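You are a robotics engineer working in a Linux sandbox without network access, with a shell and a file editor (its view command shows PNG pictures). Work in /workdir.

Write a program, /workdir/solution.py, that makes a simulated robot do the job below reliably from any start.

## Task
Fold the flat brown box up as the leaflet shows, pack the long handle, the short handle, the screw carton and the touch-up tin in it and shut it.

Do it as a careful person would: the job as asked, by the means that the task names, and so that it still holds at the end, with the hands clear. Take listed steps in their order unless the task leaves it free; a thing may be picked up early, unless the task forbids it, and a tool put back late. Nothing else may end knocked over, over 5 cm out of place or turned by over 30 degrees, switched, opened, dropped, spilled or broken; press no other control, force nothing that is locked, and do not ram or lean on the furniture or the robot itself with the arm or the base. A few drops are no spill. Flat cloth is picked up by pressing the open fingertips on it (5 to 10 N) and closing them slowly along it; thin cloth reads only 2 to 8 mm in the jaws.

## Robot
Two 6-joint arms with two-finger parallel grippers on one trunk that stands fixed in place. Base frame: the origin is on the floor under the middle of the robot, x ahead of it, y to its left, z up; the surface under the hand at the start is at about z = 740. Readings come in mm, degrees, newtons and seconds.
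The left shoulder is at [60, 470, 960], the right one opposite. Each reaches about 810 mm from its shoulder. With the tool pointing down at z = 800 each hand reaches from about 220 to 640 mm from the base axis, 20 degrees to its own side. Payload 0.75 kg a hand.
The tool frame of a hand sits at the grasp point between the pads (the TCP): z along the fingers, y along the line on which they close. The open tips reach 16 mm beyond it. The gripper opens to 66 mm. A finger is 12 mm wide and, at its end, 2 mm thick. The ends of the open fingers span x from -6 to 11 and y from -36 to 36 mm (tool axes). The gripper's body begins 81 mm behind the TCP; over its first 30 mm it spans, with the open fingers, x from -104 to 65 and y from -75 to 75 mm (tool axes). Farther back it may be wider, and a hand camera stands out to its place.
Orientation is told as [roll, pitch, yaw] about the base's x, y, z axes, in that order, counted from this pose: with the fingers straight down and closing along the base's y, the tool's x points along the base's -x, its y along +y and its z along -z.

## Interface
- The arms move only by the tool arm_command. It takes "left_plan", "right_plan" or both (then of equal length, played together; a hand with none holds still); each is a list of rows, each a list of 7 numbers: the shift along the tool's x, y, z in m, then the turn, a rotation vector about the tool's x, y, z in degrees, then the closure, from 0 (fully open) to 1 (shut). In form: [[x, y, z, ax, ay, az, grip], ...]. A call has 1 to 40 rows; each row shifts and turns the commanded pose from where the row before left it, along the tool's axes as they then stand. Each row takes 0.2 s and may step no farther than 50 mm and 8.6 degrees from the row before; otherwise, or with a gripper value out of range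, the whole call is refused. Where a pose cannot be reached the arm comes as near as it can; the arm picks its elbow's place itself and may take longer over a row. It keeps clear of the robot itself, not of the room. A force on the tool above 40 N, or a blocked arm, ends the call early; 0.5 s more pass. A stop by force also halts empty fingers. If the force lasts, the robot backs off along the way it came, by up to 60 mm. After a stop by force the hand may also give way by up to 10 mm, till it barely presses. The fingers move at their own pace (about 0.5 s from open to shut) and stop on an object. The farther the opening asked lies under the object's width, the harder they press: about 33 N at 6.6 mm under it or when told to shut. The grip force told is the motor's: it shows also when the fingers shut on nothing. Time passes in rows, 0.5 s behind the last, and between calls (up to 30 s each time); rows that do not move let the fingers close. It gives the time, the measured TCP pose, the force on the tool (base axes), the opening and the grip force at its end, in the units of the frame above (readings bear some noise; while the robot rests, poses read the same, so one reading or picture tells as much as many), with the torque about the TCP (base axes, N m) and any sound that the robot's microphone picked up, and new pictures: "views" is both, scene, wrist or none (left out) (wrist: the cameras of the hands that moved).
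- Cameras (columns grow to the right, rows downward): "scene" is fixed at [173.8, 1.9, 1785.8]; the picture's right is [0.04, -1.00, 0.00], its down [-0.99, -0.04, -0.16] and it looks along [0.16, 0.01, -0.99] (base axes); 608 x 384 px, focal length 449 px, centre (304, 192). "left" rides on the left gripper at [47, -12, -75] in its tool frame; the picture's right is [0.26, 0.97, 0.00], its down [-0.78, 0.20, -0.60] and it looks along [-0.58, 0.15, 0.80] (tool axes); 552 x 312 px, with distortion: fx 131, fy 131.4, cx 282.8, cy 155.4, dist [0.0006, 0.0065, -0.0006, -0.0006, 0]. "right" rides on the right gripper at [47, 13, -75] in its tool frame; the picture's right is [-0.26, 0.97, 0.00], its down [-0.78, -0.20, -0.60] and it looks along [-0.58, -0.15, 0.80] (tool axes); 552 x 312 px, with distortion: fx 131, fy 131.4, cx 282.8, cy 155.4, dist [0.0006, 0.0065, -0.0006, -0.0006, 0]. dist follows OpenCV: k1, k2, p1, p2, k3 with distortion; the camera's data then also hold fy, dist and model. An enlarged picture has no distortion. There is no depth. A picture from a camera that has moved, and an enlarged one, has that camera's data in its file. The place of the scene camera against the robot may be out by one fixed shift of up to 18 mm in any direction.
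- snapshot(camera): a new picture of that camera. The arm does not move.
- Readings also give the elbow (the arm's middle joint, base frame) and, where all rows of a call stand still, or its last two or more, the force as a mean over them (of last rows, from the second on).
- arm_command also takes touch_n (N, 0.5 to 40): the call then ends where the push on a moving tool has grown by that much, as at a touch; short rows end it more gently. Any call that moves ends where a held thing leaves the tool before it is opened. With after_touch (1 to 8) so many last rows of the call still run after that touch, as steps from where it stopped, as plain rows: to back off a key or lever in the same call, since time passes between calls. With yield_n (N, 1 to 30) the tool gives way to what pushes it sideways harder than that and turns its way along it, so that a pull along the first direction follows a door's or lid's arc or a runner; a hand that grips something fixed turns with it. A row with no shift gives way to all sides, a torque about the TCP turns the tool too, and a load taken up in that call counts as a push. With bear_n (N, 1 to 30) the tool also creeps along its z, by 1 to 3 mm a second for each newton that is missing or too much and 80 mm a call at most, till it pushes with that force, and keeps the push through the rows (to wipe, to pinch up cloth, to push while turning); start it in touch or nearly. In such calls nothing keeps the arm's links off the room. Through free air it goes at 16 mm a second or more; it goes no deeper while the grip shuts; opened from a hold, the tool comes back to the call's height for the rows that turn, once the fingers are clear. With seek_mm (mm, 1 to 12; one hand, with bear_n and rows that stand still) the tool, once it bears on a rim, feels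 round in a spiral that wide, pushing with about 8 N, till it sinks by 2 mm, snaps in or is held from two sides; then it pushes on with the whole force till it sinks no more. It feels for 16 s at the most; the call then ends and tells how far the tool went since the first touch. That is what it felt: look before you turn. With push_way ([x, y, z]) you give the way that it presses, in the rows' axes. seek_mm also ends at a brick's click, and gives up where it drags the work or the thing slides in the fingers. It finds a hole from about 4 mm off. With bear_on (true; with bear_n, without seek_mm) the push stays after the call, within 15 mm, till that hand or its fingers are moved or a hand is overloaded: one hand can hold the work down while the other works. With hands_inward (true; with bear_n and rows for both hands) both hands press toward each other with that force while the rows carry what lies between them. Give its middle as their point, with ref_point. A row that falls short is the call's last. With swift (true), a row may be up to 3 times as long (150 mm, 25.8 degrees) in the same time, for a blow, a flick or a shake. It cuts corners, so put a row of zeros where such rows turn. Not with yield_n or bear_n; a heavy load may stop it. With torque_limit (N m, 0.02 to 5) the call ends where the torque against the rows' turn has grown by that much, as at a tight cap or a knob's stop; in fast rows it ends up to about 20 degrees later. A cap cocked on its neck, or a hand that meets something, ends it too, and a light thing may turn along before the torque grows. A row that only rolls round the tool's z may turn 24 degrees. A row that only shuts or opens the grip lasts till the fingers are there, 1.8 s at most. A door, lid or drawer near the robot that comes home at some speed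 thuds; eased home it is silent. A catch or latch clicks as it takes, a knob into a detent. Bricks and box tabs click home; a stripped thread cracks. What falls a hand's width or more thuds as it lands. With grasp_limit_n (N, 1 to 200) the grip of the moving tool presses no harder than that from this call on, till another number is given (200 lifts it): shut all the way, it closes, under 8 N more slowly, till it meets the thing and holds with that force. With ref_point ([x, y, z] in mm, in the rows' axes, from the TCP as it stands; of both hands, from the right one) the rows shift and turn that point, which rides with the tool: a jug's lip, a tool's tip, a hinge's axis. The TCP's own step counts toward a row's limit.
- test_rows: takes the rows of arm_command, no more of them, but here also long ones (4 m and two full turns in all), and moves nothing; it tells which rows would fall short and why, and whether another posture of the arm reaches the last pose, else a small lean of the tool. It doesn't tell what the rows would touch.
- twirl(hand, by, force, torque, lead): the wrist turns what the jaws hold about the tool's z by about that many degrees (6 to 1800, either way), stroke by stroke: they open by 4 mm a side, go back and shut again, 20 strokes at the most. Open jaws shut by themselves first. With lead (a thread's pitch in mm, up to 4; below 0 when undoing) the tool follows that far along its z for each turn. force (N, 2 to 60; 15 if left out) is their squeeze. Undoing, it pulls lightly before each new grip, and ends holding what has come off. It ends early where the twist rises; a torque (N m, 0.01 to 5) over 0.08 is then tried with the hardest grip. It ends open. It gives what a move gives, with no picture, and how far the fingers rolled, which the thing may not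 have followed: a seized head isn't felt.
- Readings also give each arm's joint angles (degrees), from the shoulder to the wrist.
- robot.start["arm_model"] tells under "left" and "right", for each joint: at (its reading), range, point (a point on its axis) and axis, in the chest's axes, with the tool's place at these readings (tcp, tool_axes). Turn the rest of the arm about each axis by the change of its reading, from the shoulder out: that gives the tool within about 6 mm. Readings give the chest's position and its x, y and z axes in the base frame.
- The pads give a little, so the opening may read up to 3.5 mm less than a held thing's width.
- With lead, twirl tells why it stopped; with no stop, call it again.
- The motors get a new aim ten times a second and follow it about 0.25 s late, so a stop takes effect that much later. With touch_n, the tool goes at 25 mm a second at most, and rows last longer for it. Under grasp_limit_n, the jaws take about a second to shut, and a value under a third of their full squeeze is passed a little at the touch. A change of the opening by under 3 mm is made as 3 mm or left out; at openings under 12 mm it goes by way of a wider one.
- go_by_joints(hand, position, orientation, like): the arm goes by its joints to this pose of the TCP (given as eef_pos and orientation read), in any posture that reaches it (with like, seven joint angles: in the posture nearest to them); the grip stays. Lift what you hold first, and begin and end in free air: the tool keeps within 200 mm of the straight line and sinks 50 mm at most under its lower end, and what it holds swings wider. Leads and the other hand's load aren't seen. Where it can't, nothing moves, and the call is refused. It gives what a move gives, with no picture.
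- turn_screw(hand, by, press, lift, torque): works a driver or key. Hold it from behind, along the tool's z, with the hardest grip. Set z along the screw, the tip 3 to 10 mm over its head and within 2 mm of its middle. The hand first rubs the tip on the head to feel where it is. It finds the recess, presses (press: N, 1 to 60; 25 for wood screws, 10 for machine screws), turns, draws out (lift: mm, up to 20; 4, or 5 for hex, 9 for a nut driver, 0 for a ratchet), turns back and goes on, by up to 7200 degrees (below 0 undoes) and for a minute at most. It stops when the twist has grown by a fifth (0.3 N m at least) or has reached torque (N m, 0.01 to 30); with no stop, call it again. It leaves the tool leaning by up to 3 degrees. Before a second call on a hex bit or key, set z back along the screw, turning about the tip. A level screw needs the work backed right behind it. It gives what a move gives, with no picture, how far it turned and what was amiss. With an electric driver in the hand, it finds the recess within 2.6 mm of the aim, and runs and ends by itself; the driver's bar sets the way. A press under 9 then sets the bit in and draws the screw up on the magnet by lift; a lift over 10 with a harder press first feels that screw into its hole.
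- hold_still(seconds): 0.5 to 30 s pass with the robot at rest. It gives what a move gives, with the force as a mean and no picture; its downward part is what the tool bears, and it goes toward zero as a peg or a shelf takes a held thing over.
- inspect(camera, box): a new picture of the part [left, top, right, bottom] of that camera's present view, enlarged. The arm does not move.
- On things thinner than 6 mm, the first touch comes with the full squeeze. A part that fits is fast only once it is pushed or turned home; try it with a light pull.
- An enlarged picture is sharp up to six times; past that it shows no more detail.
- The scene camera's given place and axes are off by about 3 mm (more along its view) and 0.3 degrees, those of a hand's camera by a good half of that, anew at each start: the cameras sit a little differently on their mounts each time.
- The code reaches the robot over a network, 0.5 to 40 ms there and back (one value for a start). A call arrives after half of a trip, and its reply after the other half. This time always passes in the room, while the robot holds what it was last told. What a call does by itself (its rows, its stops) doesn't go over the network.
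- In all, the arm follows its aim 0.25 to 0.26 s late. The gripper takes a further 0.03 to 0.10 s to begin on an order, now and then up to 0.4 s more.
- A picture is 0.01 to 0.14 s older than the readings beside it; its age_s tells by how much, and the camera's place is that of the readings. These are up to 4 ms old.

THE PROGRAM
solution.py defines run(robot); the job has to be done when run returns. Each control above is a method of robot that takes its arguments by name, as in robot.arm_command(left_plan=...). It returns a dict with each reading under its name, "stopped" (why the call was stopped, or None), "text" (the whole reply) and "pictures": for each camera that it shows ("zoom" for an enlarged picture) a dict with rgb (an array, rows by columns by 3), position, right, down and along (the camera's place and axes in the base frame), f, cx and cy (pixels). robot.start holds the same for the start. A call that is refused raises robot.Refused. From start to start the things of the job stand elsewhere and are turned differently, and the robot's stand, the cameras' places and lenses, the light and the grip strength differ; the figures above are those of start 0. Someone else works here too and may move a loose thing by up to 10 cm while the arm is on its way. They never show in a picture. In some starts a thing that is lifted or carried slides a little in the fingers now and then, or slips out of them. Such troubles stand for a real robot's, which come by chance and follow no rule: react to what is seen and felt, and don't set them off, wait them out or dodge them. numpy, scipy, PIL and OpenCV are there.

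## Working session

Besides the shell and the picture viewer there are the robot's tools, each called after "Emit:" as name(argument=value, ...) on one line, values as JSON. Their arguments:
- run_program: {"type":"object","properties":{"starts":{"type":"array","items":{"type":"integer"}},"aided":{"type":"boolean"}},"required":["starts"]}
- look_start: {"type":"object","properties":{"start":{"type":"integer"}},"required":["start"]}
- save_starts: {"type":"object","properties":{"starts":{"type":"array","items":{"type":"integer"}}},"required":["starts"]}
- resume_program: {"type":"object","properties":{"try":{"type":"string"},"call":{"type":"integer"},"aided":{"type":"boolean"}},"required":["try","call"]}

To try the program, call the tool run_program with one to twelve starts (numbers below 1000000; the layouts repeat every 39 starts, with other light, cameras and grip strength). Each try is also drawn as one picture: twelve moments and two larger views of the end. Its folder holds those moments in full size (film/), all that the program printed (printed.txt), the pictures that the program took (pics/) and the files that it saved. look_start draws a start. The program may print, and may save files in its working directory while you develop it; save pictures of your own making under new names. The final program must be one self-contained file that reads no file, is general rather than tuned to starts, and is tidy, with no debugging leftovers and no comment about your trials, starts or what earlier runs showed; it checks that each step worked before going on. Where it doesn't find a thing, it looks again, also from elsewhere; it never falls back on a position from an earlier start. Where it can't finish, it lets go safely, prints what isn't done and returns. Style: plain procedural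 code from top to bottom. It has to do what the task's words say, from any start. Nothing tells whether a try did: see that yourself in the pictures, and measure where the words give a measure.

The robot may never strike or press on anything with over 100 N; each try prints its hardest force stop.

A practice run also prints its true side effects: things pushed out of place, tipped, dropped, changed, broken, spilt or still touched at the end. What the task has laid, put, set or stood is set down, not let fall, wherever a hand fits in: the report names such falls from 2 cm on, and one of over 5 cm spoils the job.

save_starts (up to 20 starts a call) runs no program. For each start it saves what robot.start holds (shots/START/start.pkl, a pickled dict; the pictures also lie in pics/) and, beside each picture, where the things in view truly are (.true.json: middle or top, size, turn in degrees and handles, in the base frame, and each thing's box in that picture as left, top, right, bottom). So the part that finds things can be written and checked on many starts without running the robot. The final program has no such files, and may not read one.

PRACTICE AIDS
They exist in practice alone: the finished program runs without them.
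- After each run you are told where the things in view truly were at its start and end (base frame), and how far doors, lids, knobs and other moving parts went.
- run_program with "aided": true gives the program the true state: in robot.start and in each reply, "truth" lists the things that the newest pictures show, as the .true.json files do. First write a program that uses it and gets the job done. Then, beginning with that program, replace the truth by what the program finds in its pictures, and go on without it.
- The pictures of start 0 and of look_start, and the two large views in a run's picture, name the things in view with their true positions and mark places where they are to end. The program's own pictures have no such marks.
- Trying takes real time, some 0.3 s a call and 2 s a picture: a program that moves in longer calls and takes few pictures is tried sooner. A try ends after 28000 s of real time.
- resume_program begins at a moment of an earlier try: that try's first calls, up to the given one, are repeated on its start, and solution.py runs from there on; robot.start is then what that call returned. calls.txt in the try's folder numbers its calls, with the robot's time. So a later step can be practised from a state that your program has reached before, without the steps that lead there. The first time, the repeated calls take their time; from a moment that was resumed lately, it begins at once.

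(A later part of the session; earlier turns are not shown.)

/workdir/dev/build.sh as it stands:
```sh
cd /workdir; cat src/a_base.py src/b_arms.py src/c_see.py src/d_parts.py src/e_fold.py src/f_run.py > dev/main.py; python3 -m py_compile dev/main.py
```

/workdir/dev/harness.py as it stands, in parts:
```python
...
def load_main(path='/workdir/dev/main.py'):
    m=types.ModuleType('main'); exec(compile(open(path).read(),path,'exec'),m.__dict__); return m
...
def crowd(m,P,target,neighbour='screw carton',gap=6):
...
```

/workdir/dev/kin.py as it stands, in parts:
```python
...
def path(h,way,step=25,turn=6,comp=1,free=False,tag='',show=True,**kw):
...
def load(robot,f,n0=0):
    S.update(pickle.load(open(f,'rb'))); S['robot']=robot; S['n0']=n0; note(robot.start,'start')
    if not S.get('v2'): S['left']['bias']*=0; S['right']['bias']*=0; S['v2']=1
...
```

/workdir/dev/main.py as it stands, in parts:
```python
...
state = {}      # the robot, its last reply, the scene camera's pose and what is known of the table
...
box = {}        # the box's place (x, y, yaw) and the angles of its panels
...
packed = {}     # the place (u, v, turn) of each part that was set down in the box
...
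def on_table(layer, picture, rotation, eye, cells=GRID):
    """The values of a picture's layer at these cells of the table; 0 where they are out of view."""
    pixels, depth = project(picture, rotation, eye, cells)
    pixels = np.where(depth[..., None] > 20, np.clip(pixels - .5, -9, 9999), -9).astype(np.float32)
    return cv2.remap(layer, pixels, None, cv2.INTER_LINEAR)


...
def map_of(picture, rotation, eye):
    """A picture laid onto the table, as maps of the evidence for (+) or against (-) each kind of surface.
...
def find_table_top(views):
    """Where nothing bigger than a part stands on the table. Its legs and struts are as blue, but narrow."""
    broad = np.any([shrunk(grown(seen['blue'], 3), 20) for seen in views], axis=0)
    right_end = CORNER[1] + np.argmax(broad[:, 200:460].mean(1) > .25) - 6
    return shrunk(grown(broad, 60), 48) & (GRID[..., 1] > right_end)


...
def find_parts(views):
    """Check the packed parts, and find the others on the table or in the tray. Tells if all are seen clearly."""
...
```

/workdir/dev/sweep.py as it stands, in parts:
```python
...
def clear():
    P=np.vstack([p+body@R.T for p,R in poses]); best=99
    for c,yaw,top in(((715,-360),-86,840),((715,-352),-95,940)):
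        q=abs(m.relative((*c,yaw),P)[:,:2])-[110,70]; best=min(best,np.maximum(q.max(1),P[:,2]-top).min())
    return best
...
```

```bash
cd /workdir && grep -v '^[0-9]* survey' runs/125_start3032/out.txt | sed 's/ [lL]\[[^]]*\]e\[[^]]*\]F\[[^]]*\]g[0-9/]*//' | cut -c1-190 | sed -n '/plan long/,/after/p' | tail -32; sed -n '/^def search/,/^def climb/p;/^def covered/,/^def agreement/p;/^def agreement/,/^$/p' src/c_see.py
```

```text
41 set_down  R[304 -563 58]e[-0 -2 -3]F[-7 -3 -2]g16/20 
42 set_down  R[303 -565 18]e[-1 -3 -2]F[-3 -1 8]g16/20 
43 release  R[306 -562 105]e[2 -0 -1]F[0 1 -6]g25 
46 look_at_part  R[305 -552 98]e[1 1 1]F[-4 -3 1]g63 
47 look_at_part  R[306 -551 98]e[2 1 2]F[-5 -3 2]g66 
# 48 look_at_part 2s long [470 -307]err[10 -0 0]z748
49 look_at_part  R[179 -475 96]e[-0 -1 -0]F[6 5 -3]g66 
# 50 look_at_part 2s screw[375 -200]err[12 2 -2]z750
51 pick_up  R[182 -478 18]e[1 -2 0]F[1 2 4]g66 
52 pick_up  R[181 -480 17]e[-0 -4 -2]F[1 1 0]g55/8 
53 pick_up  R[183 -477 62]e[2 -1 1]F[-1 -0 -4]g55/8 
54 set_down  R[317 -598 62]e[1 -2 1]F[-7 -3 0]g55/8 
55 set_down  R[316 -599 19]e[-0 -3 -0]F[1 0 4]g55/8 
56 release  R[319 -597 107]e[2 -1 1]F[-0 0 -5]g65 
# 67 survey 60s long [471 -306]err[11 0 0]z748 short[534 -7]err[12 3 -1]z748 screw None touch[419 24]err[14 4 0]z751 edge181
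#! before long [460 -307 748]-180 short[522 -10 748]49 screw[459 -354 750]-179 touch[405 20 751]-82
#! plan long handle grip (0, 12) open 38 lean [0 0 0] to [340 -304 -180]
70 look_at_part  R[303 -566 97]e[-1 -2 1]F[2 1 3]g65 
# 71 look_at_part 2s long [471 -307]err[11 -0 0]z748
72 pick_up  R[308 -566 36]e[4 -2 18]F[-12 -5 27]g39 
73 pick_up  R[313 -571 36]e[9 -6 16]F[-4 -6 20]g0 
#! Moving the long handle: the jaws did not close on the long handle
74 let_go  R[313 -571 36]e[9 -6 17]F[-0 -4 18]g0 
75 let_go  R[313 -570 36]e[9 -5 16]F[-1 -4 18]g0 
76 let_go  R[307 -568 51]e[3 -3 1]F[-1 -1 -5]g0 
77 let_go  R[307 -567 81]e[2 -2 1]F[-0 -1 -4]g0 
78 let_go  R[306 -567 121]e[2 -2 2]F[-0 -0 -5]g0 
79 stand_back  R[118 -366 241]e[1 -1 3]F[-3 -3 -1]g66 
# 82 look_at_box 1s [347.6 309.9 -17.4] err[14.3 -0.4 -0.5]  sure 0.88
# 93 survey 28s long [471 -302]err[11 -1 -1]z748 short[534 -6]err[12 4 -1]z748 screw[476 -339]err[12 -1 -5]z750 touch[419 25]err[14 5 0]z751 edge180
# 104 survey 27s long [471 -302]err[11 -1 -1]z748 short[534 -6]err[12 4 -1]z748 screw[476 -339]err[12 -1 3]z750 touch[418 24]err[13 4 0]z751 edge178
#! after  long [460 -301 748]-179 short[522 -10 748]49 screw[465 -338 750]-179 touch[405 20 751]-82
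def covered(solids, views, key):
    """All the evidence that the solids' silhouettes cover."""
    total = 0
    for seen in views:
        mask, window = silhouette(solids, seen['eye'])
        total += cv2.mean(seen[key][window], mask)[0] * cv2.countNonZero(mask)
    return total


def agreement(solids, views, key):
def agreement(solids, views, key):
    """From 1 for an outline that lies on the edges in the views, down to 0 for one that is not seen there."""
    support = seen_at_all = length = 0
    for seen in views:
        mask, window = silhouette(solids, seen['eye'], 9)
        inside = mask > 0
        for sign, band in ((1, shrunk(inside, 1.5) & ~shrunk(inside, 7)), (-1, grown(inside, 8) & ~grown(inside, 2.5))):
            support += sign * seen[key][window][band].sum()
            seen_at_all += abs(seen[key][window][band]).sum()
            length += band.sum() / len(views)
    return support / max(seen_at_all, .1 * length, 1)

def search(solids, inner, outer, allowed, yaws, cell):
    """The allowed place where the solids' footprint best covers one map and stands out from another; and how well."""
    inner, outer, allowed = (cv2.resize(layer.astype(np.float32), None, fx=1 / cell, fy=1 / cell,
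                                        interpolation=cv2.INTER_AREA) for layer in (inner, outer, allowed))
    reach = int((np.linalg.norm(np.vstack(solids)[:, :2], axis=1).max() + 16) / cell)
    best, place = -9, None
    for yaw in yaws:
        stamp = np.zeros((2 * reach + 1,) * 2, np.uint8)
        for solid in solids:
            outline = (solid @ rot(z=yaw).T)[:, :2] / cell + reach
            cv2.fillConvexPoly(stamp, cv2.convexHull((outline * 16).astype(np.int32)), 1, shift=4)
        ring = grown(stamp > 0, 14 / cell) & ~grown(stamp > 0, 5 / cell)
        inside = cv2.filter2D(inner, -1, stamp / stamp.sum(), borderType=cv2.BORDER_CONSTANT)
        clear = -cv2.filter2D(outer, -1, ring / ring.sum(), borderType=cv2.BORDER_CONSTANT)
        score = (inside + clear) / 4 + np.minimum(inside, clear) / 2
        _, top, _, spot = cv2.minMaxLoc(np.where(allowed > .5, score, -2))
        if top > best:
            best, place = top, np.array([*(CORNER + (np.array(spot) + .5) * cell - .5), yaw])
    return place, best


# ---------------------------------------------------------------- finding the box

def box_at(place, angles):
    return [placed(place, solid) for solid in box_solids(angles)]


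def fit_box(views, place, free=(), changed=()):
    """The place and the angles that best explain the views, and how well.

    The free panels may be a little off their believed angles; the changed ones and the ears may stand anywhere.
    """
    believed = np.array([box['angles'][name] for name in free])
    least = np.array([-45 if name.endswith(' ear') else 0 for name in free])
    most = np.array([93 if name in ('back wall', 'lid', 'front wall') else 150 for name in free])

    def score(values):
        beyond = values[3:] - np.clip(values[3:], least, most)
        doubt = np.minimum(((values[3:] - believed) / 10) ** 2, 9).sum() + 20 * abs(beyond).sum()
        angles = dict(box['angles'], **dict(zip(free, values[3:])))
        return covered(box_at(values[:3], angles), views, 'card') - 12 * doubt

    values = np.r_[climb(lambda moved: score(np.r_[moved, believed]), place, [4, 4, 1], 1), believed]
    for group in (changed, *([name] for name in free if name.endswith(' ear'))):
        trials = np.array([values])
        for index in map(free.index, group):
            angles = np.arange(least[index], most[index], 6 * len(group))
            trials = np.repeat(trials, len(angles), 0)
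            trials[:, 3 + index] = np.resize(angles, len(trials))
        values = max([values, *trials], key=score)
    values = climb(score, values, [2, 2, .6] + [6] * len(free), 3)
    angles = dict(box['angles'], **dict(zip(free, values[3:])))
    return values[:3], angles, agreement(box_at(values[:3], angles), views, 'card')


def search_box(views, allowed, yaw):
    """The allowed place, turned by up to 90 degrees from this yaw, where the box is most likely to be."""
    card = merged(views, 'card', 0)
    return search(box_solids(box['angles']), card, card, allowed, yaw + np.arange(-90, 90, 3), 4)[0]


def search_nearby(views):
    return search_box(views, near(box['place'], 160), box['place'][2])


def table_corners(x0, x1, y0, y1):
    return placed((0, 0, 0), prism(rectangle(x0, x1, y0, y1), 30))


def viewpoint(hand, x, y, height, lean):
    """A waypoint for looking down from this height over the table, toward the other hand's side."""
    s = SIDE[hand]
    return waypoint([x, y, height], rot(x=-s * lean) @ rot(z=-s * 90) @ DOWN, gap=66, place=(0, 0, 0))


def stand_aside():
    go(**{hand: [viewpoint(hand, 330, s * 380, 230, 0)] for hand, s in SIDE.items()})


def find_blank():
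    """Find the flat box anywhere on the table and either way round, with more cameras from more sides if need be."""
    views = []
    stand_aside()
    for y, lean, least in ((None, 0, .8), (330, 10, .7), (150, 25, .6)):
        if y is not None:
            go(left=[viewpoint('left', 380, y, 300, lean)] * 2)
            views.append(view('left', table_corners(110, 680, -220, 700)))
        views.append(view('scene', table_corners(110, 680, -220, 700)))
        fits = [fit_box(views, search_box(views, GRID[..., 0] < 620, yaw)) for yaw in (0, 180)]
        place, _, sure = max(fits, key=lambda fit: fit[2])
        if sure > least:
            box['place'] = place
            return
    raise Trouble('the flat box was not found')


def stand_back(farther=0):
    """Take both hands to where their cameras look down at the box from its two ends."""
    x, y = np.clip(box['place'][:2], [350, -90], [410, 230])
    beyond = 330 if box['angles']['front wall'] > 60 and y < 0 else 230
    goals = {'left': viewpoint('left', x, y + beyond + farther, 220, 30),
             'right': viewpoint('right', x, min(y, 100) - 170 - farther, 220, 36)}
    try:
        go(*[[goal] for goal in goals.values()], turn=8)
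    except Trouble:
        let_go()
        state['adrift'] = True
    if state['adrift']:
        for hand, goal in goals.items():
            swing(hand, *goal[:2])
        go(*[[goal] for goal in goals.values()])
        state['adrift'] = False


def views_of_box(cameras, margin):
    corners = np.vstack(box_at(box['place'], box['angles']))
    around = np.vstack([corners + [dx, dy, 0] for dx in (-margin, margin) for dy in (-margin, margin)])
    return [view(camera, around) for camera in cameras]


def look_at_box(*changed):
    """Measure where the box is and how its panels stand; changed names the panels that were just worked on."""
    free = [name for name, (parent, *_) in PANELS.items()
            if name in changed or box['angles'][name] > 3 or name.endswith(' ear') and box['angles'][parent] > 30]
    for farther, margin, least in ((0, 45, .75), (70, 150, .7), (140, 150, .6)):
        stand_back(farther)
        views = views_of_box(('scene', 'left', 'right'), margin)
        place = search_nearby(views) if farther else box['place']
        place, angles, sure = fit_box(views, place, free, changed)
        if sure > least:
            box.update(place=place, angles={**angles, **ROLLED} if angles['front wall'] > LATCHED else angles)
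            return
    raise Trouble('the box was not found again')


def glance_at_box():
    """The box's place, as well as it can be seen while the right hand is busy over it."""
    views = views_of_box(('scene', 'left'), 110)
    place, _, sure = fit_box(views, box['place'])
    return place if sure > .75 else fit_box(views, search_nearby(views))[0]


# ---------------------------------------------------------------- calibrating hands and cameras on the flat box

def blank_marks():
    """Marks (point, normal, tangent) on the flat box's outer edge and on its dark slits."""
    flat = footprint(box_at((450, 0, 0), dict.fromkeys(PANELS, 0)), 0)
    edge = []
    for name, (*_, shape) in PANELS.items():
        outline = shape[len(shape) // 2:]
        for start, end in zip(outline, np.roll(outline, -1, 0)):
            length = np.linalg.norm(end - start)
            normal = np.cross(end - start, [0, 0, 1]) / length
            normal *= np.sign(normal @ (start - outline.mean(0)))
            for point in np.linspace(start, end, 2 * max(1, int(length / 4)) + 1)[1::2]:
                column, row = np.round((point + 5 * normal)[:2] + [450, 0] - CORNER).astype(int)
                if not flat[row, column] and not (name == 'inner wall' and 35 < abs(point[0]) < 76):
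                    edge.append((point, normal, (end - start) / length))
    slits = [((s * u, -84.75, 2.2), (0, 1, 0), (1, 0, 0)) for s in END for u in range(40, 72, 3)]
    slits += [((s * 102.5, v, 2.5), (1, 0, 0), (0, 1, 0)) for s in END for v in range(96, 136, 4)]
    return np.array(edge), np.array(slits)


EDGE, SLITS = blank_marks()


def profiles(picture, rotation, eye, marks, layers, reach):
    """For the marks in view: which they are, their pixels, their normals there and the layers sampled along these."""
    points, normals, tangents = marks.transpose(1, 0, 2)
    pixels, depth = project(picture, rotation, eye, points)
    tangent = project(picture, rotation, eye, points + tangents)[0] - pixels
    normal = tangent[:, ::-1] * [1, -1] / (np.linalg.norm(tangent, axis=1, keepdims=True) + 1e-9)
    normal *= np.sign(((project(picture, rotation, eye, points + normals)[0] - pixels) * normal).sum(1, keepdims=True))
    shown = (depth > 20) & (pixels > 4).all(1) & (pixels < np.array(layers[0].shape[::-1]) - 4).all(1)
    spots = pixels[shown, None] + np.arange(-reach, reach + .1, .5)[:, None] * normal[shown, None] - .5
    samples = [map_coordinates(layer, [spots[..., 1], spots[..., 0]], order=1, mode='nearest') for layer in layers]
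    return points[shown], pixels[shown], normal[shown], *samples


def peaks(response, least):
    """For each row of half-pixel samples: how far its peak lies from the middle, and whether it is a clear one."""
    rows, top = np.arange(len(response)), response.argmax(1)
    inner = np.clip(top, 1, response.shape[1] - 2)
    before, at, after = (response[rows, inner + k] for k in (-1, 0, 1))
    vertex = (before - after) / np.minimum(before - 2 * at + after, -1e-6) / 2
    offset = (inner + vertex - (response.shape[1] - 1) / 2) / 2
    return offset[:, None], (at > least) & (top == inner)


def locate_camera(picture, rotation, eye, reaches, loose=5):
    """Refine a camera's pose in the box frame on the flat box's edges. Gives the pose and its spread, or None."""
    layers = warmth_and_light(picture)
    change = np.zeros(6)
    for reach in reaches:
        pose = rot(*change[3:]) @ rotation, eye + change[:3]
        marks = EDGE.copy()
        facing = ((pose[1] - EDGE[:, 0]) * EDGE[:, 1]).sum(1) > 0
        marks[facing, 0, 2] = .5    # an edge that faces the camera shows its foot
        points, pixels, normals, warmth, light = profiles(picture, *pose, marks, layers, reach + 3)
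        plausible = (warmth[:, :-12] > .17) & (warmth[:, 12:] < .07) & (light[:, 12:] > 100)
        offset, clear = peaks((warmth[:, 4:-8] - warmth[:, 8:-4]) * plausible, .05)
        found = [(points[clear], (pixels + offset * normals)[clear], normals[clear])]
        if reach <= 6:
            points, pixels, normals, warmth, light = profiles(picture, *pose, SLITS, layers, 8)
            beside = np.minimum(light[:, :1], light[:, -1:])
            dark = np.maximum(.85 * beside - light, 0)
            clear = (warmth[:, 0] > .17) & (warmth[:, -1] > .17) & (dark > .15 * beside).any(1)
            offset = dark @ np.arange(-8, 8.1, .5)[:, None] / (dark.sum(1, keepdims=True) + 1e-6)
            found.append((points[clear], (pixels + offset * normals)[clear], normals[clear]))
        points, targets, normals = (np.vstack(column) for column in zip(*found))
        if len(points) < 15:
            return None

        def misfit(values):
            pixels = project(picture, rot(*values[3:]) @ rotation, eye + values[:3], points)[0]
            off, soft = ((pixels - targets) * normals).sum(1), max(.4, reach / 8)
            return np.r_[soft * np.arcsinh(off / soft), values[:3] / 30, values[3:] / loose]

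        fit = least_squares(misfit, change, max_nfev=20)
        change = fit.x
    if (abs(fit.fun) < .7).sum() < 70:
        return None
    return rot(*change[3:]) @ rotation, eye + change[:3], np.sqrt(np.diag(np.linalg.inv(fit.jac.T @ fit.jac)))


def locate_mount(hand):
    """Find where a hand's camera truly sits from the edges of the open fingertips in its picture."""
    arm, marks = arms[hand], []
    for s in (-1, 1):
        y = s * gap_of(hand) / 2
        for start, direction, normal, spots in (((-2, y, 16), (1, 0, 0), (0, 0, 1), np.linspace(1.5, 8.2, 8)),
                                                ((-2, y, 16), (-.141, 0, -1), (-1, -s, 0), np.linspace(3, 30, 14)),
                                                ((7.7, y + s * 3.16, 16), (.205, s * .431, -1), (1, s, 0),
                                                 np.linspace(3, 30, 14))):
            marks += [(start + spot * np.array(direction), normal, direction) for spot in spots]
    marks, axes, told = np.array(marks), arm['camera axes'], arm['camera']
    picture = close_up(hand, np.array([(x, y, 16) for x in (-22, 42) for y in (-55, 55)]), (axes, told))
    light = cv2.GaussianBlur(picture['rgb'].max(2).astype(np.float32), (0, 0), 1)
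    for reach in (20, 10, 5, 3):
        points, pixels, normals, samples = profiles(picture, axes, arm['camera'], marks, [light], reach + 2)
        offset, clear = peaks(samples[:, 4:] - samples[:, :-4], 10)

        def misfit(eye):
            off = project(picture, axes, eye, points)[0] - pixels - offset * normals
            return np.r_[(off * normals).sum(1)[clear], (eye - told) / 10]

        arm['camera'] = least_squares(misfit, arm['camera'], loss='cauchy', f_scale=reach / 5).x
    arm['mount'] = arm['camera']


def photograph_blank(hand, middle, higher):
    """Pictures of the flat box from many postures of the wrist, each with the joints' readings."""
    s, shots = SIDE[hand], []
    for dx, dy, z, yaw, outward, sideways in (
            (0, 60, 130, 45, 10, 0), (20, 0, 90, -10, 25, 10), (0, 30, 90, 90, 20, 25), (30, 40, 80, 140, 25, 20),
            (-30, 20, 100, 100, 20, -25), (-20, -30, 70, 60, 33, 0), (-30, 80, 140, 0, -5, 5)):
        position = np.array([middle[0] + dx, middle[1] + s * dy, TABLE + z + higher])
        bearing = np.degrees(np.arctan2(*(position - shoulder(hand))[1::-1]))
        rotation = rot(z=bearing) @ rot(s * sideways, -outward) @ rot(z=-s * yaw - bearing) @ DOWN
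        go(**{hand: [(position, rotation, 66, np.zeros(3))] * 2}, turn=8, views='wrist')
        shots.append((hand, read_joints(hand), state['reply']['pictures'][hand]))
        if 'mount' not in arms[hand] and len(shots) == 6:
            locate_mount(hand)
    go(**{hand: [stay(hand, rise=60), viewpoint(hand, 330, s * 380, 230, 0)]}, turn=8)
    return shots


def calibrate(higher=0):
    """Find the joints' offsets, the cameras' true poses and the flat box's place, so that all pictures agree."""
    def seen_from_above():
        stand_aside()
        return fit_box([view('scene', table_corners(110, 680, -220, 700))], box['place'])[0]

    find_blank()
    before = seen_from_above()
    x, y = np.clip(box['place'][0], 340, 420), box['place'][1]
    shots = photograph_blank('left', (x, np.clip(y, 10, 170)), higher)
    shots += photograph_blank('right', (x - 20, np.clip(y - 70, -60, 30)), higher)
    if abs(seen_from_above() - before).max() > 6:      # the box was moved meanwhile
        return False
    start = np.r_[box['place'], *[np.r_[arms[hand]['offsets'], arms[hand]['camera']] for hand in SIDE]]
    prior = np.r_[box['place'], *[np.r_[np.zeros(6), arms[hand]['mount']] for hand in SIDE]]
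    spread = np.array([20, 20, 3] + ([1.5, 1.5, 1.5, 3, 3, 3] + [.5] * 3) * 2)

    def camera_in_box(values, hand, joints):
        own = values[3:12] if hand == 'left' else values[12:]
        position, rotation = forward(hand, joints + own[:6])
        return (rot(z=-values[2]) @ rotation @ arms[hand]['camera axes'],
                relative(values[:3], position + rotation @ own[6:]))

    def misfit(values):
        terms = [(values - prior) / spread]
        for hand, joints, (rotation, eye, loose) in located:
            axes, position = camera_in_box(values, hand, joints)
            terms += [(position - eye) / (.3 + loose[:3].max() / 2),
                      rotvec(axes @ rotation.T) / (.1 + loose[3:].max() / 2)]
        return np.concatenate(terms)

    for reaches in ((28, 18, 10, 6, 4, 3), (12, 6, 4, 3), (6, 4, 3)):
        located = [(hand, joints, locate_camera(picture, *camera_in_box(start, hand, joints), reaches))
                   for hand, joints, picture in shots]
        located = [shot for shot in located if shot[2]]
        fit = least_squares(misfit, start, loss='cauchy', f_scale=1.5)
        start = fit.x
    good = [hand for (hand, *_), off in zip(located, fit.fun[21:].reshape(-1, 6)) if abs(off).max() < 4]
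    if min(good.count(hand) for hand in SIDE) < 3:
        return False
    box['place'] = fit.x[:3]
    for hand, own in zip(SIDE, fit.x[3:].reshape(2, 9)):
        arms[hand].update(offsets=own[:6], camera=own[6:])
    calibrate_scene()
    return True


def calibrate_scene():
    """Correct the scene camera's pose, so that it sees the flat box where the hands' cameras do."""
    place = box['place']
    rotation, eye = told_pose(state['robot'].start['pictures']['scene'])
    picture = close_up('scene', placed(place, prism(rectangle(-185, 185, -230, 390), 0)))
    seen = [map_of(picture, rotation, eye)]
    flat = box_at(place, box['angles'])
    x, y = climb(lambda shift: covered([solid + [*shift, 0] for solid in flat], seen, 'card'), [0, 0], [8, 8])
    eye = eye - [x, y, 0]
    pose = locate_camera(picture, rot(z=-place[2]) @ rotation, relative(place, eye), (10, 6, 4, 3), loose=.2)
    state['scene'] = (rot(z=place[2]) @ pose[0], placed(place, pose[1])) if pose else (rotation, eye)
```

```bash
cd /workdir && cat dev/surre.py | head -40; sed -n '/^def map_of/,/^def view/p' src/c_see.py; sed -n '/^def merged/,/^$/p' src/c_see.py
```

```text
"replay surveys: scores of the true parts, and of the best false place"
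import sys,glob,time,cv2; sys.path.insert(0,'/workdir/dev')
from harness import *
m=load_main(); out=[]
se,ag=m.search,m.agreement
def s2(*a): r=se(*a); m.sc=r[1]; m.pl=r[0]; return r
def a2(*a): r=ag(*a); m.su=r; return r
m.search,m.agreement=s2,a2
for run in sorted(glob.glob(sys.argv[1])):
    try: D=pickle.load(open(run+'/data.pkl','rb'))
    except Exception as e: continue
    for d in [d for d in D if d['kind']=='survey'][:int(sys.argv[2])]:
        views=[m.map_of(*s) for s in d['shots']]; b=m.box_at(d['before']['place'],d['before']['angles'])
        m.blot_out(views,b,3); allowed=(m.GRID[...,0]<720)&~m.footprint(b,8); t=''
        for n in d['parts']:
            p=m.fit_part(n,views,allowed); T=d['T'][n]; t+=f" {n[:5]} {m.sc:.2f}/{m.su:.2f} e{np.linalg.norm(m.pl[:2]-T['centre'][:2]):.0f}"
            m.blot_out(views,m.part_at(n,p if p is not None else m.pl),4)
            m.fit_part(n,views,allowed); t+=f"({m.sc:.2f}/{m.su:.2f})"
        print(run[-11:],d['n'],len(views),t,flush=True)
def map_of(picture, rotation, eye):
    """A picture laid onto the table, as maps of the evidence for (+) or against (-) each kind of surface.

    Card, warm and pale things, paper and any thing are told from the bare table; brass and colourless ones from card.
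    """
    layers = np.dstack([*warmth_and_light(picture), yellowness(picture)])
    warmth, light, yellow = cv2.split(on_table(layers, picture, rotation, eye))
    distance = np.linalg.norm(GRID - eye, axis=2)
    weight = np.clip(picture['f'] * (eye[2] - TABLE) / distance ** 2, 0, 1) * np.clip((light - 60) / 50, 0, 1)
    stripe = (warmth < -.13) & (light > 60)     # the deep blue band on the screw carton
    bluish, hue = (warmth < .04) & (light > 90) & ~stripe, cv2.blur(warmth, (7, 7))
    blue = bluish | (hue < .055) & (light > 45) & (light < 130) & ~stripe     # in shadow the table looks less blue
    share = cv2.blur(blue.astype(np.float32), (91, 91))
    usual = (cv2.blur(light * blue, (91, 91)) + .02 * np.median(light[blue] if blue.any() else 250)) / (share + .02)
    pale = np.where(hue < .03, -1, np.clip((light / usual - 1.35) / .2, -1, 1))
    grey = grown(shrunk(~bluish & (warmth < .16), 2.5), 4)
    warm = np.clip((warmth - .13) / .07, -1, 1) * ~grey
    white = shrunk((pale > 0) & (warmth < .16) | stripe, 1)
    white = shrunk(grown(white | grown(white, 12) & (hue < -.055), 8), 7)     # with the band, even if that is blurred
    on_card = yellow[warm * weight > .1]
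    brass = np.clip((cv2.blur(yellow, (3, 3)) - (np.percentile(on_card, 45) if on_card.size else 0)) / .008 - 2, -1, 1)
    card = warm * ~grown(shrunk((brass > 0) & (warm > 0), 3), 6)
    if eye[2] < TABLE + 600:    # from this low the robot hides nothing, so a faint blue is the table in shadow
        card -= grey * np.clip((.1 - warmth) / .04, 0, 1)
    warm = np.where(blue, -1, warm)
    thing = np.where(white, 1, np.maximum(warm, pale * (pale > 0) - (pale <= 0)))
    maps = dict(card=card, warm=warm, thing=thing, brass=brass, pale=np.where(white, 1, -abs(warm)),
                paper=np.where(white, 1, -1 * blue), colourless=np.clip((.16 - warmth) / .04, -1, 1))
    return dict({key: (value * weight).astype(np.float32) for key, value in maps.items()}, eye=eye, blue=blue & ~white)


def view(camera, points):
def merged(views, key, height):
    """The views' evidence as one map, for things at this height over the table."""
    total, weight = np.zeros(GRID.shape[:2], np.float32), 1e-6
    for seen in views:
        scale = 1 - height / (seen['eye'][2] - TABLE)
        shift = (seen['eye'][:2] - CORNER) * (1 - scale)
        layer = cv2.warpAffine(seen[key], np.array([[scale, 0, shift[0]], [0, scale, shift[1]]]), GRID.shape[1::-1])
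        total, weight = total + layer, weight + abs(layer)
    return total / np.maximum(weight, .1)
```

```bash
cd /workdir && cat > dev/crowdre.py <<'EOF'
"replay the surveys of the crowding tests"
import sys,glob,time,cv2; sys.path.insert(0,'/workdir/dev')
from harness import *
m=load_main()
se,ag,fp=m.search,m.agreement,m.fit_part
def s2(*a): r=se(*a); m.sc=r[1]; m.pl=r[0]; return r
def a2(*a): r=ag(*a); m.su=r; return r
log=[]
def fp2(name,views,allowed,strict=False):
    r=fp(name,views,allowed,strict); T=m.T.get(name)
    if len(views)>1: log.append(f"{name[:5]}{'S' if strict else 'l'} {m.sc:.2f}/{m.su:.2f} e{np.linalg.norm(m.pl[:2]-T['centre'][:2]):.0f}{'' if r is not None else '!'}")
    m.last=views
    return r
m.search,m.agreement,m.fit_part=s2,a2,fp2
for run in sorted(glob.glob(sys.argv[1])):
    D=pickle.load(open(run+'/data.pkl','rb'))
    for d in [d for d in D if d['kind']=='survey']:
        if len(sys.argv)>2 and str(d['n']) not in sys.argv[2].split(','): continue
        m.box.update(d['before']); m.T=d['T']; m.packed.clear()
        views=[m.map_of(*s) for s in d['shots']]
        m.state['bare']=m.find_table_top(views); log.clear(); m.find_parts(views)
        print(run[-4:],d['n'],len(views),' '.join(log),flush=True)
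        if len(sys.argv)>2:
            c=np.array(d['T']['screw carton']['centre'][:2]); x,y=(c-m.CORNER).astype(int); rows=[]
            for key in ('thing','pale'):
                rows.append(np.hstack([cv2.resize(np.clip(v[key][y-70:y+90,x-80:x+80]*127+128,0,255).astype(np.uint8),(200,200)) for v in views]))
            top=np.hstack([cv2.resize(np.clip(m.on_table(s[0]['rgb'].astype(np.float32),*s)[y-70:y+90,x-80:x+80]*1.6,0,255).astype(np.uint8),(200,200))[...,::-1] for s in d['shots']])
            cv2.imwrite('dev/crowd.png',np.vstack([top]+[cv2.cvtColor(r,cv2.COLOR_GRAY2BGR) for r in rows]))
EOF
python3 dev/crowdre.py 'runs/125_start3032' 67; for s in 3022 3023 3025 3027 3030 3032; do python3 dev/crowdre.py runs/125_start$s > /tmp/cr$s.txt & done; wait; cat /tmp/cr30*.txt
```

```text
3032 67 6 long S 0.77/0.81 e11 shortS 0.90/0.97 e13 screwS 0.44/0.11 e108! touchS 0.92/0.89 e16 screwl 0.37/0.89 e12!
3022 32 3 long S 0.96/0.99 e2 shortS 0.96/1.00 e4 screwS 0.94/0.97 e3 touchS 0.84/1.00 e4
3022 60 3 long S 0.76/0.80 e5 shortS 0.96/0.99 e4 screwS 0.67/0.98 e6 touchS 0.84/0.98 e4
3022 75 3 long S 0.95/0.99 e3 shortS 0.96/1.00 e4 screwS 0.99/0.99 e4 touchS 0.84/1.00 e4
3022 103 3 long S 0.94/1.00 e3 shortS 0.74/0.83 e3 screwS 0.75/0.98 e7 touchS 0.84/0.99 e4
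3022 118 3 long S 0.95/0.99 e4 shortS 0.97/0.99 e5 screwS 0.98/0.95 e6 touchS 0.83/0.99 e4
3023 32 3 long S 0.96/0.97 e2 shortS 0.94/0.99 e1 screwS 0.82/0.96 e2 touchS 0.95/0.97 e3
3023 60 3 long S 0.84/1.00 e2 shortS 0.93/0.99 e1 screwS 0.75/0.98 e3 touchS 0.96/0.98 e3
3023 75 3 long S 0.94/1.00 e2 shortS 0.93/0.99 e1 screwS 0.99/0.99 e2 touchS 0.95/0.98 e3
3023 102 3 long S 0.93/0.99 e2 shortS 0.75/0.77 e1 screwS 0.74/0.94 e6 touchS 0.96/0.97 e3
3023 117 3 long S 0.94/1.00 e2 shortS 0.97/1.00 e1 screwS 0.96/0.97 e4 touchS 0.96/0.98 e3
3025 36 5 long S 0.96/0.99 e10 shortS 0.95/0.96 e10 screwS 0.72/0.83 e10 touchS 0.93/0.95 e11
3025 63 3 long S 0.68/0.80 e11 shortS 0.95/0.98 e10 screwS 0.66/0.78 e17 touchS 0.91/0.92 e13
3025 78 3 long S 0.92/0.95 e10 shortS 0.95/0.98 e10 screwS 0.69/0.80 e12 touchS 0.90/0.95 e10
3027 38 6 long S 0.95/0.97 e9 shortS 0.90/0.98 e7 screwS 0.61/0.96 e13! touchS 0.91/0.94 e10 screwl 0.61/0.96 e13
3027 78 3 long S 0.72/0.77 e9 shortS 0.89/0.99 e7 screwS 0.66/0.96 e13 touchS 0.84/0.97 e11
3027 94 3 long S 0.82/0.98 e7 shortS 0.89/0.98 e7 screwS 0.89/0.95 e9 touchS 0.84/0.95 e11
3027 124 4 long S 0.86/0.94 e8 shortS 0.68/0.80 e9 screwS 0.66/0.90 e5 touchS 0.88/0.95 e9
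3027 139 3 long S 0.87/0.94 e8 shortS 0.86/0.95 e7 screwS 0.83/0.93 e9 touchS 0.82/0.95 e11
3030 32 3 long S 0.97/0.95 e3 shortS 0.95/0.96 e4 screwS 0.94/0.94 e5 touchS 0.89/0.86 e2
3030 52 3 long S 0.97/0.97 e3 shortS 0.93/0.95 e4 screwS 0.94/0.93 e5 touchS 0.89/0.82 e4
3030 69 3 long S 0.81/0.81 e5 shortS 0.94/0.96 e4 screwS 0.81/0.84 e3 touchS 0.89/0.82 e4
3030 85 3 long S 0.96/0.99 e6 shortS 0.95/0.97 e4 screwS 0.89/0.87 e4 touchS 0.91/0.83 e2
3030 118 6 long S 0.96/0.99 e6 shortS 0.71/0.71 e3! screwS 0.50/0.31 e8! touchS 0.91/0.83 e4 shortl 0.71/0.71 e3 screwl 0.76/0.95 e8
3030 133 3 long S 0.96/0.99 e6 shortS 0.93/0.95 e5 screwS 0.96/0.93 e4 touchS 0.89/0.82 e4
3032 32 3 long S 0.92/1.00 e13 shortS 0.91/0.98 e11 screwS 0.96/0.97 e13 touchS 0.93/0.90 e16
3032 67 6 long S 0.77/0.81 e11 shortS 0.90/0.97 e13 screwS 0.44/0.11 e108! touchS 0.92/0.89 e16 screwl 0.37/0.89 e12!
3032 93 6 long S 0.72/0.73 e11 shortS 0.90/0.96 e13 screwS 0.58/0.96 e12! touchS 0.95/0.91 e16 screwl 0.58/0.96 e12
3032 104 6 long S 0.72/0.72 e11 shortS 0.90/0.96 e13 screwS 0.60/0.96 e12! touchS 0.95/0.93 e16 screwl 0.60/0.96 e12
3032 137 6 long S 0.96/0.94 e11 shortS 0.70/0.62 e9! screwS 0.48/0.20 e19! touchS 0.93/0.91 e16 shortl 0.70/0.62 e9 screwl 0.74/0.94 e15
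3032 152 3 long S 0.95/0.92 e11 shortS 0.95/0.99 e11 screwS 0.96/0.91 e10 touchS 0.94/0.93 e16
```

View /workdir/dev/crowd.png

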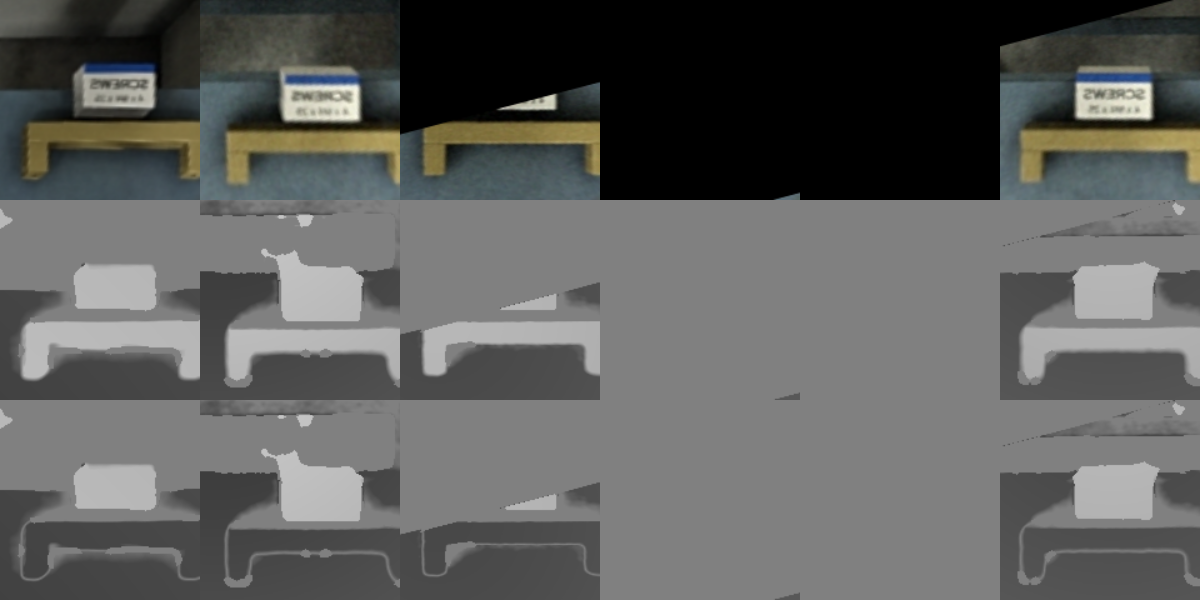

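```bash
cd /workdir && sh dev/build.sh && cp dev/main.py solution.py && diff fallback_124.py solution.py
```

```text
1096,1097c1096,1097
<     Into the box a part goes held by its middle and nearly upright; to be moved on the table it may be held askew.
<     Grasps like one that has just failed at this place are shunned.
---
>     Into the box a part goes held by its middle and nearly upright; to be moved on the table, as when it lies too close
>     to another, it may be held askew. Grasps like one that has just failed at this place are shunned.
1116c1116
<                 risk += 3 * max(0, 20 - headroom(pick))
---
>                 risk += 3 * max(0, 20 - headroom(pick)) + 60 * (clearance < 2 and not in_tray(place))
```

Emit:
run_program(starts=[3033,3034,3035,3036,3037,3038,3039,3040,3041,3042,3043,3044])

```text
start 3033: the program ran to its end; ended at 1141 s after 542 calls; force stops 0; side effects: none; picture: runs/126_start3033/film.png
truly, at the start (base frame, mm): flat brown box middle [293.0, 48.0, 741.0], turned 15.0 degrees; long handle middle [273.0, -244.0, 748.0], turned -29.0 degrees; flat brown box inside top [292.0, 49.0, 743.0], turned 15.0 degrees; short handle middle [238.0, -406.0, 748.0], turned -68.0 degrees; screw carton middle [538.0, -191.0, 750.0], turned -106.0 degrees; touch-up tin middle [426.0, -278.0, 751.0], turned 77.0 degrees; flat brown box front wall middle [323.0, -64.0, 741.0], turned to -0.0 degrees (shut 90.0, open 0.0); flat brown box wall top middle [330.0, -91.0, 741.0], turned to -0.0 degrees (shut 90.0, open 0.0); flat brown box inner wall middle [337.0, -117.0, 741.0], turned to 0.0 degrees (shut 90.0, open 0.0); flat brown box left front ear middle [202.0, -98.0, 741.0], turned to -0.0 degrees (shut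 90.0, open 0.0); flat brown box left side middle [171.0, 15.0, 741.0], turned to 0.0 degrees (shut 90.0, open 0.0); flat brown box right front ear middle [444.0, -33.0, 741.0], turned to -0.0 degrees (shut 90.0, open 0.0); flat brown box right side middle [414.0, 80.0, 741.0], turned to 0.0 degrees (shut 90.0, open 0.0); flat brown box back wall middle [263.0, 159.0, 741.0], turned to -0.0 degrees (shut 90.0, open 0.0); flat brown box right back ear middle [384.0, 191.0, 741.0], turned to 0.0 degrees (shut 90.0, open 0.0); packed carton middle [715.0, -452.0, 890.0], turned -95.0 degrees
truly, at the end (base frame, mm): flat brown box middle [397.0, -45.0, 741.0], turned -2.0 degrees; flat brown box inside top [397.0, -43.0, 743.0], turned -2.0 degrees; flat brown box wall top middle [393.0, -133.0, 790.0], turned to 86.8 degrees (shut 90.0, open 0.0); flat brown box front wall middle [393.0, -136.0, 766.0], turned to 89.4 degrees (shut 90.0, open 0.0); flat brown box lid flap middle [394.0, -125.0, 770.0], turned to 87.7 degrees (shut 90.0, open 0.0); flat brown box inner wall middle [394.0, -129.0, 766.0], turned to 92.4 degrees (shut 90.0, open 0.0); flat brown box lid middle [397.0, -38.0, 790.0], turned to 92.0 degrees (shut 90.0, open 0.0); flat brown box right lid wing middle [491.0, -45.0, 771.0], turned to 98.0 degrees (shut 90.0, open 0.0); flat brown box right side middle [498.0, -48.0, 766.0], turned to 89.5 degrees (shut 90.0, open 0.0); flat brown box left lid wing middle [301.0, -38.0, 771.0], turned to 93.4 degrees (shut 90.0, open 0.0); flat brown box left side middle [296.0, -41.0, 766.0], turned to 91.3 degrees (shut 90.0, open 0.0); flat brown box back wall middle [400.0, 48.0, 766.0], turned to 87.9 degrees (shut 90.0, open 0.0); flat brown box left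 back ear middle [326.0, 44.0, 765.0], turned to 95.6 degrees (shut 90.0, open 0.0); flat brown box right back ear middle [475.0, 39.0, 766.0], turned to 93.7 degrees (shut 90.0, open 0.0); leaflet middle [650.0, 93.0, 873.0], turned -95.0 degrees; packed carton middle [715.0, -452.0, 890.0], turned -95.0 degrees
truly, parts that move: flat brown box front wall turns from 90 (shut) to 0 (open) degrees: -0 at the start, -0 to 90.6 on the way, 89.4 at the end; flat brown box wall top turns from 90 (shut) to 0 (open) degrees: -0 at the start, -0 to 98.1 on the way, 86.8 at the end; flat brown box inner wall turns from 90 (shut) to 0 (open) degrees: 0 at the start, -0.1 to 110.8 on the way, 92.4 at the end; flat brown box left front ear turns from 90 (shut) to 0 (open) degrees: -0 at the start, -26 to 157.8 on the way, 89.6 at the end; flat brown box left side turns from 90 (shut) to 0 (open) degrees: 0 at the start, 0 to 147.6 on the way, 91.3 at the end; flat brown box right front ear turns from 90 (shut) to 0 (open) degrees: -0 at the start, -19.7 to 150.1 on the way, 89.6 at the end; flat brown box right side turns from 90 (shut) to 0 (open) degrees: 0 at the start, 0 to 145.3 on the way, 89.5 at the end; flat brown box back wall turns from 90 (shut) to 0 (open) degrees: -0 at the start, -2.4 to 90.7 on the way, 87.9 at the end
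crease_near_side: a hand would meet the trunk
The box is folded, packed and shut.

start 3034: the program ran to its end; ended at 1182 s after 504 calls; force stops 0; side effects: none; picture: runs/126_start3034/film.png
truly, at the start (base frame, mm): flat brown box middle [311.0, 235.0, 741.0], turned 0.0 degrees; long handle middle [474.0, -26.0, 748.0], turned -2.0 degrees; flat brown box inside top [311.0, 236.0, 743.0], turned 0.0 degrees; short handle middle [582.0, -174.0, 748.0], turned -110.0 degrees; screw carton middle [405.0, -183.0, 750.0], turned 180.0 degrees; touch-up tin middle [296.0, -71.0, 751.0], turned 44.0 degrees; flat brown box right side middle [436.0, 234.0, 741.0], turned to 0.0 degrees (shut 90.0, open 0.0); flat brown box right front ear middle [435.0, 116.0, 741.0], turned to -0.0 degrees (shut 90.0, open 0.0); flat brown box front wall middle [310.0, 119.0, 741.0], turned to -0.0 degrees (shut 90.0, open 0.0); flat brown box wall top middle [310.0, 91.0, 741.0], turned to -0.0 degrees (shut 90.0, open 0.0); flat brown box inner wall middle [309.0, 64.0, 741.0], turned to 0.0 degrees (shut 90.0, open 0.0); flat brown box right back ear middle [437.0, 349.0, 741.0], turned to 0.0 degrees (shut 90.0, open 0.0); flat brown box back wall middle [311.0, 350.0, 741.0], turned to -0.0 degrees (shut 90.0, open 0.0); flat brown box left side middle [185.0, 235.0, 741.0], turned to 0.0 degrees (shut 90.0, open 0.0); flat brown box left front ear middle [184.0, 118.0, 741.0], turned to -0.0 degrees (shut 90.0, open 0.0); leaflet middle [661.0, 240.0, 873.0], turned -90.0 degrees
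truly, at the end (base frame, mm): flat brown box middle [393.0, -62.0, 741.0], turned -2.0 degrees; flat brown box inside top [393.0, -60.0, 743.0], turned -2.0 degrees; short handle middle [362.0, -60.0, 751.0], turned -2.0 degrees; flat brown box wall top middle [390.0, -150.0, 790.0], turned to 81.6 degrees (shut 90.0, open 0.0); flat brown box front wall middle [390.0, -153.0, 766.0], turned to 89.5 degrees (shut 90.0, open 0.0); flat brown box lid flap middle [390.0, -142.0, 769.0], turned to 87.5 degrees (shut 90.0, open 0.0); flat brown box inner wall middle [390.0, -146.0, 767.0], turned to 97.5 degrees (shut 90.0, open 0.0); flat brown box lid middle [393.0, -55.0, 789.0], turned to 92.3 degrees (shut 90.0, open 0.0); flat brown box right lid wing middle [488.0, -62.0, 771.0], turned to 97.9 degrees (shut 90.0, open 0.0); flat brown box right side middle [494.0, -66.0, 766.0], turned to 91.5 degrees (shut 90.0, open 0.0); flat brown box left lid wing middle [297.0, -55.0, 771.0], turned to 93.0 degrees (shut 90.0, open 0.0); flat brown box left side middle [292.0, -58.0, 766.0], turned to 91.4 degrees (shut 90.0, open 0.0); flat brown box back wall middle [397.0, 31.0, 766.0], turned to 87.9 degrees (shut 90.0, open 0.0); leaflet middle [683.0, 237.0, 873.0], turned -85.0 degrees; flat brown box left back ear middle [322.0, 27.0, 765.0], turned to 94.5 degrees (shut 90.0, open 0.0); flat brown box right back ear middle [470.0, 21.0, 765.0], turned to 95.1 degrees (shut 90.0, open 0.0)
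truly, parts that move: flat brown box right side turns from 90 (shut) to 0 (open) degrees: 0 at the start, 0 to 144.8 on the way, 91.5 at the end; flat brown box right front ear turns from 90 (shut) to 0 (open) degrees: -0 at the start, -18.4 to 147.3 on the way, 89.6 at the end; flat brown box front wall turns from 90 (shut) to 0 (open) degrees: -0 at the start, -0 to 90.6 on the way, 89.5 at the end; flat brown box wall top turns from 90 (shut) to 0 (open) degrees: -0 at the start, -0 to 86.2 on the way, 81.6 at the end; flat brown box inner wall turns from 90 (shut) to 0 (open) degrees: 0 at the start, 0 to 111.1 on the way, 97.5 at the end; flat brown box right back ear turns from 90 (shut) to 0 (open) degrees: 0 at the start, -18.7 to 172 on the way, 95.1 at the end; flat brown box back wall turns from 90 (shut) to 0 (open) degrees: -0 at the start, -2.1 to 90.7 on the way, 87.9 at the end; flat brown box left side turns from 90 (shut) to 0 (open) degrees: 0 at the start, 0 to 147.9 on the way, 91.4 at the end
Moving the short handle: the jaws did not close on the short handle
The box was moved while the short handle was on its way.
The box is folded, packed and shut.

start 3035: the program ran to its end; ended at 1012 s after 430 calls; force stops 0; side effects: none; picture: runs/126_start3035/film.png
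truly, at the start (base frame, mm): flat brown box middle [392.0, 114.0, 741.0], turned 11.0 degrees; long handle middle [288.0, -247.0, 748.0], turned 5.0 degrees; flat brown box inside top [391.0, 116.0, 743.0], turned 11.0 degrees; short handle middle [437.0, -276.0, 748.0], turned -146.0 degrees; screw carton middle [235.0, -69.0, 750.0], turned -8.0 degrees; touch-up tin middle [401.0, -180.0, 751.0], turned 54.0 degrees; flat brown box front wall middle [413.0, 0.0, 741.0], turned to -0.0 degrees (shut 90.0, open 0.0); flat brown box left side middle [268.0, 90.0, 741.0], turned to 0.0 degrees (shut 90.0, open 0.0); flat brown box left front ear middle [290.0, -25.0, 741.0], turned to -0.0 degrees (shut 90.0, open 0.0); flat brown box wall top middle [418.0, -27.0, 741.0], turned to -0.0 degrees (shut 90.0, open 0.0); flat brown box inner wall middle [423.0, -53.0, 741.0], turned to 0.0 degrees (shut 90.0, open 0.0); flat brown box back wall middle [370.0, 228.0, 741.0], turned to -0.0 degrees (shut 90.0, open 0.0); flat brown box left back ear middle [247.0, 204.0, 741.0], turned to 0.0 degrees (shut 90.0, open 0.0); flat brown box right side middle [515.0, 137.0, 741.0], turned to 0.0 degrees (shut 90.0, open 0.0); flat brown box right front ear middle [537.0, 22.0, 741.0], turned to -0.0 degrees (shut 90.0, open 0.0); flat brown box right back ear middle [493.0, 251.0, 741.0], turned to 0.0 degrees (shut 90.0, open 0.0)
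truly, at the end (base frame, mm): flat brown box middle [403.0, -64.0, 741.0], turned -3.0 degrees; flat brown box inside top [403.0, -63.0, 743.0], turned -3.0 degrees; flat brown box wall top middle [398.0, -153.0, 790.0], turned to 83.7 degrees (shut 90.0, open 0.0); flat brown box front wall middle [397.0, -156.0, 766.0], turned to 89.4 degrees (shut 90.0, open 0.0); flat brown box lid flap middle [398.0, -145.0, 769.0], turned to 87.4 degrees (shut 90.0, open 0.0); flat brown box inner wall middle [398.0, -149.0, 767.0], turned to 95.4 degrees (shut 90.0, open 0.0); flat brown box lid middle [403.0, -58.0, 789.0], turned to 92.4 degrees (shut 90.0, open 0.0); flat brown box right lid wing middle [497.0, -67.0, 770.0], turned to 98.1 degrees (shut 90.0, open 0.0); flat brown box right side middle [504.0, -71.0, 766.0], turned to 89.6 degrees (shut 90.0, open 0.0); flat brown box left lid wing middle [307.0, -55.0, 770.0], turned to 92.4 degrees (shut 90.0, open 0.0); flat brown box left side middle [302.0, -58.0, 766.0], turned to 91.5 degrees (shut 90.0, open 0.0); flat brown box back wall middle [408.0, 28.0, 766.0], turned to 87.9 degrees (shut 90.0, open 0.0); flat brown box left back ear middle [334.0, 25.0, 765.0], turned to 95.5 degrees (shut 90.0, open 0.0); flat brown box right back ear middle [483.0, 17.0, 766.0], turned to 93.6 degrees (shut 90.0, open 0.0); packed carton middle [715.0, -402.0, 890.0], turned -95.0 degrees; leaflet middle [665.0, 13.0, 873.0], turned -92.0 degrees
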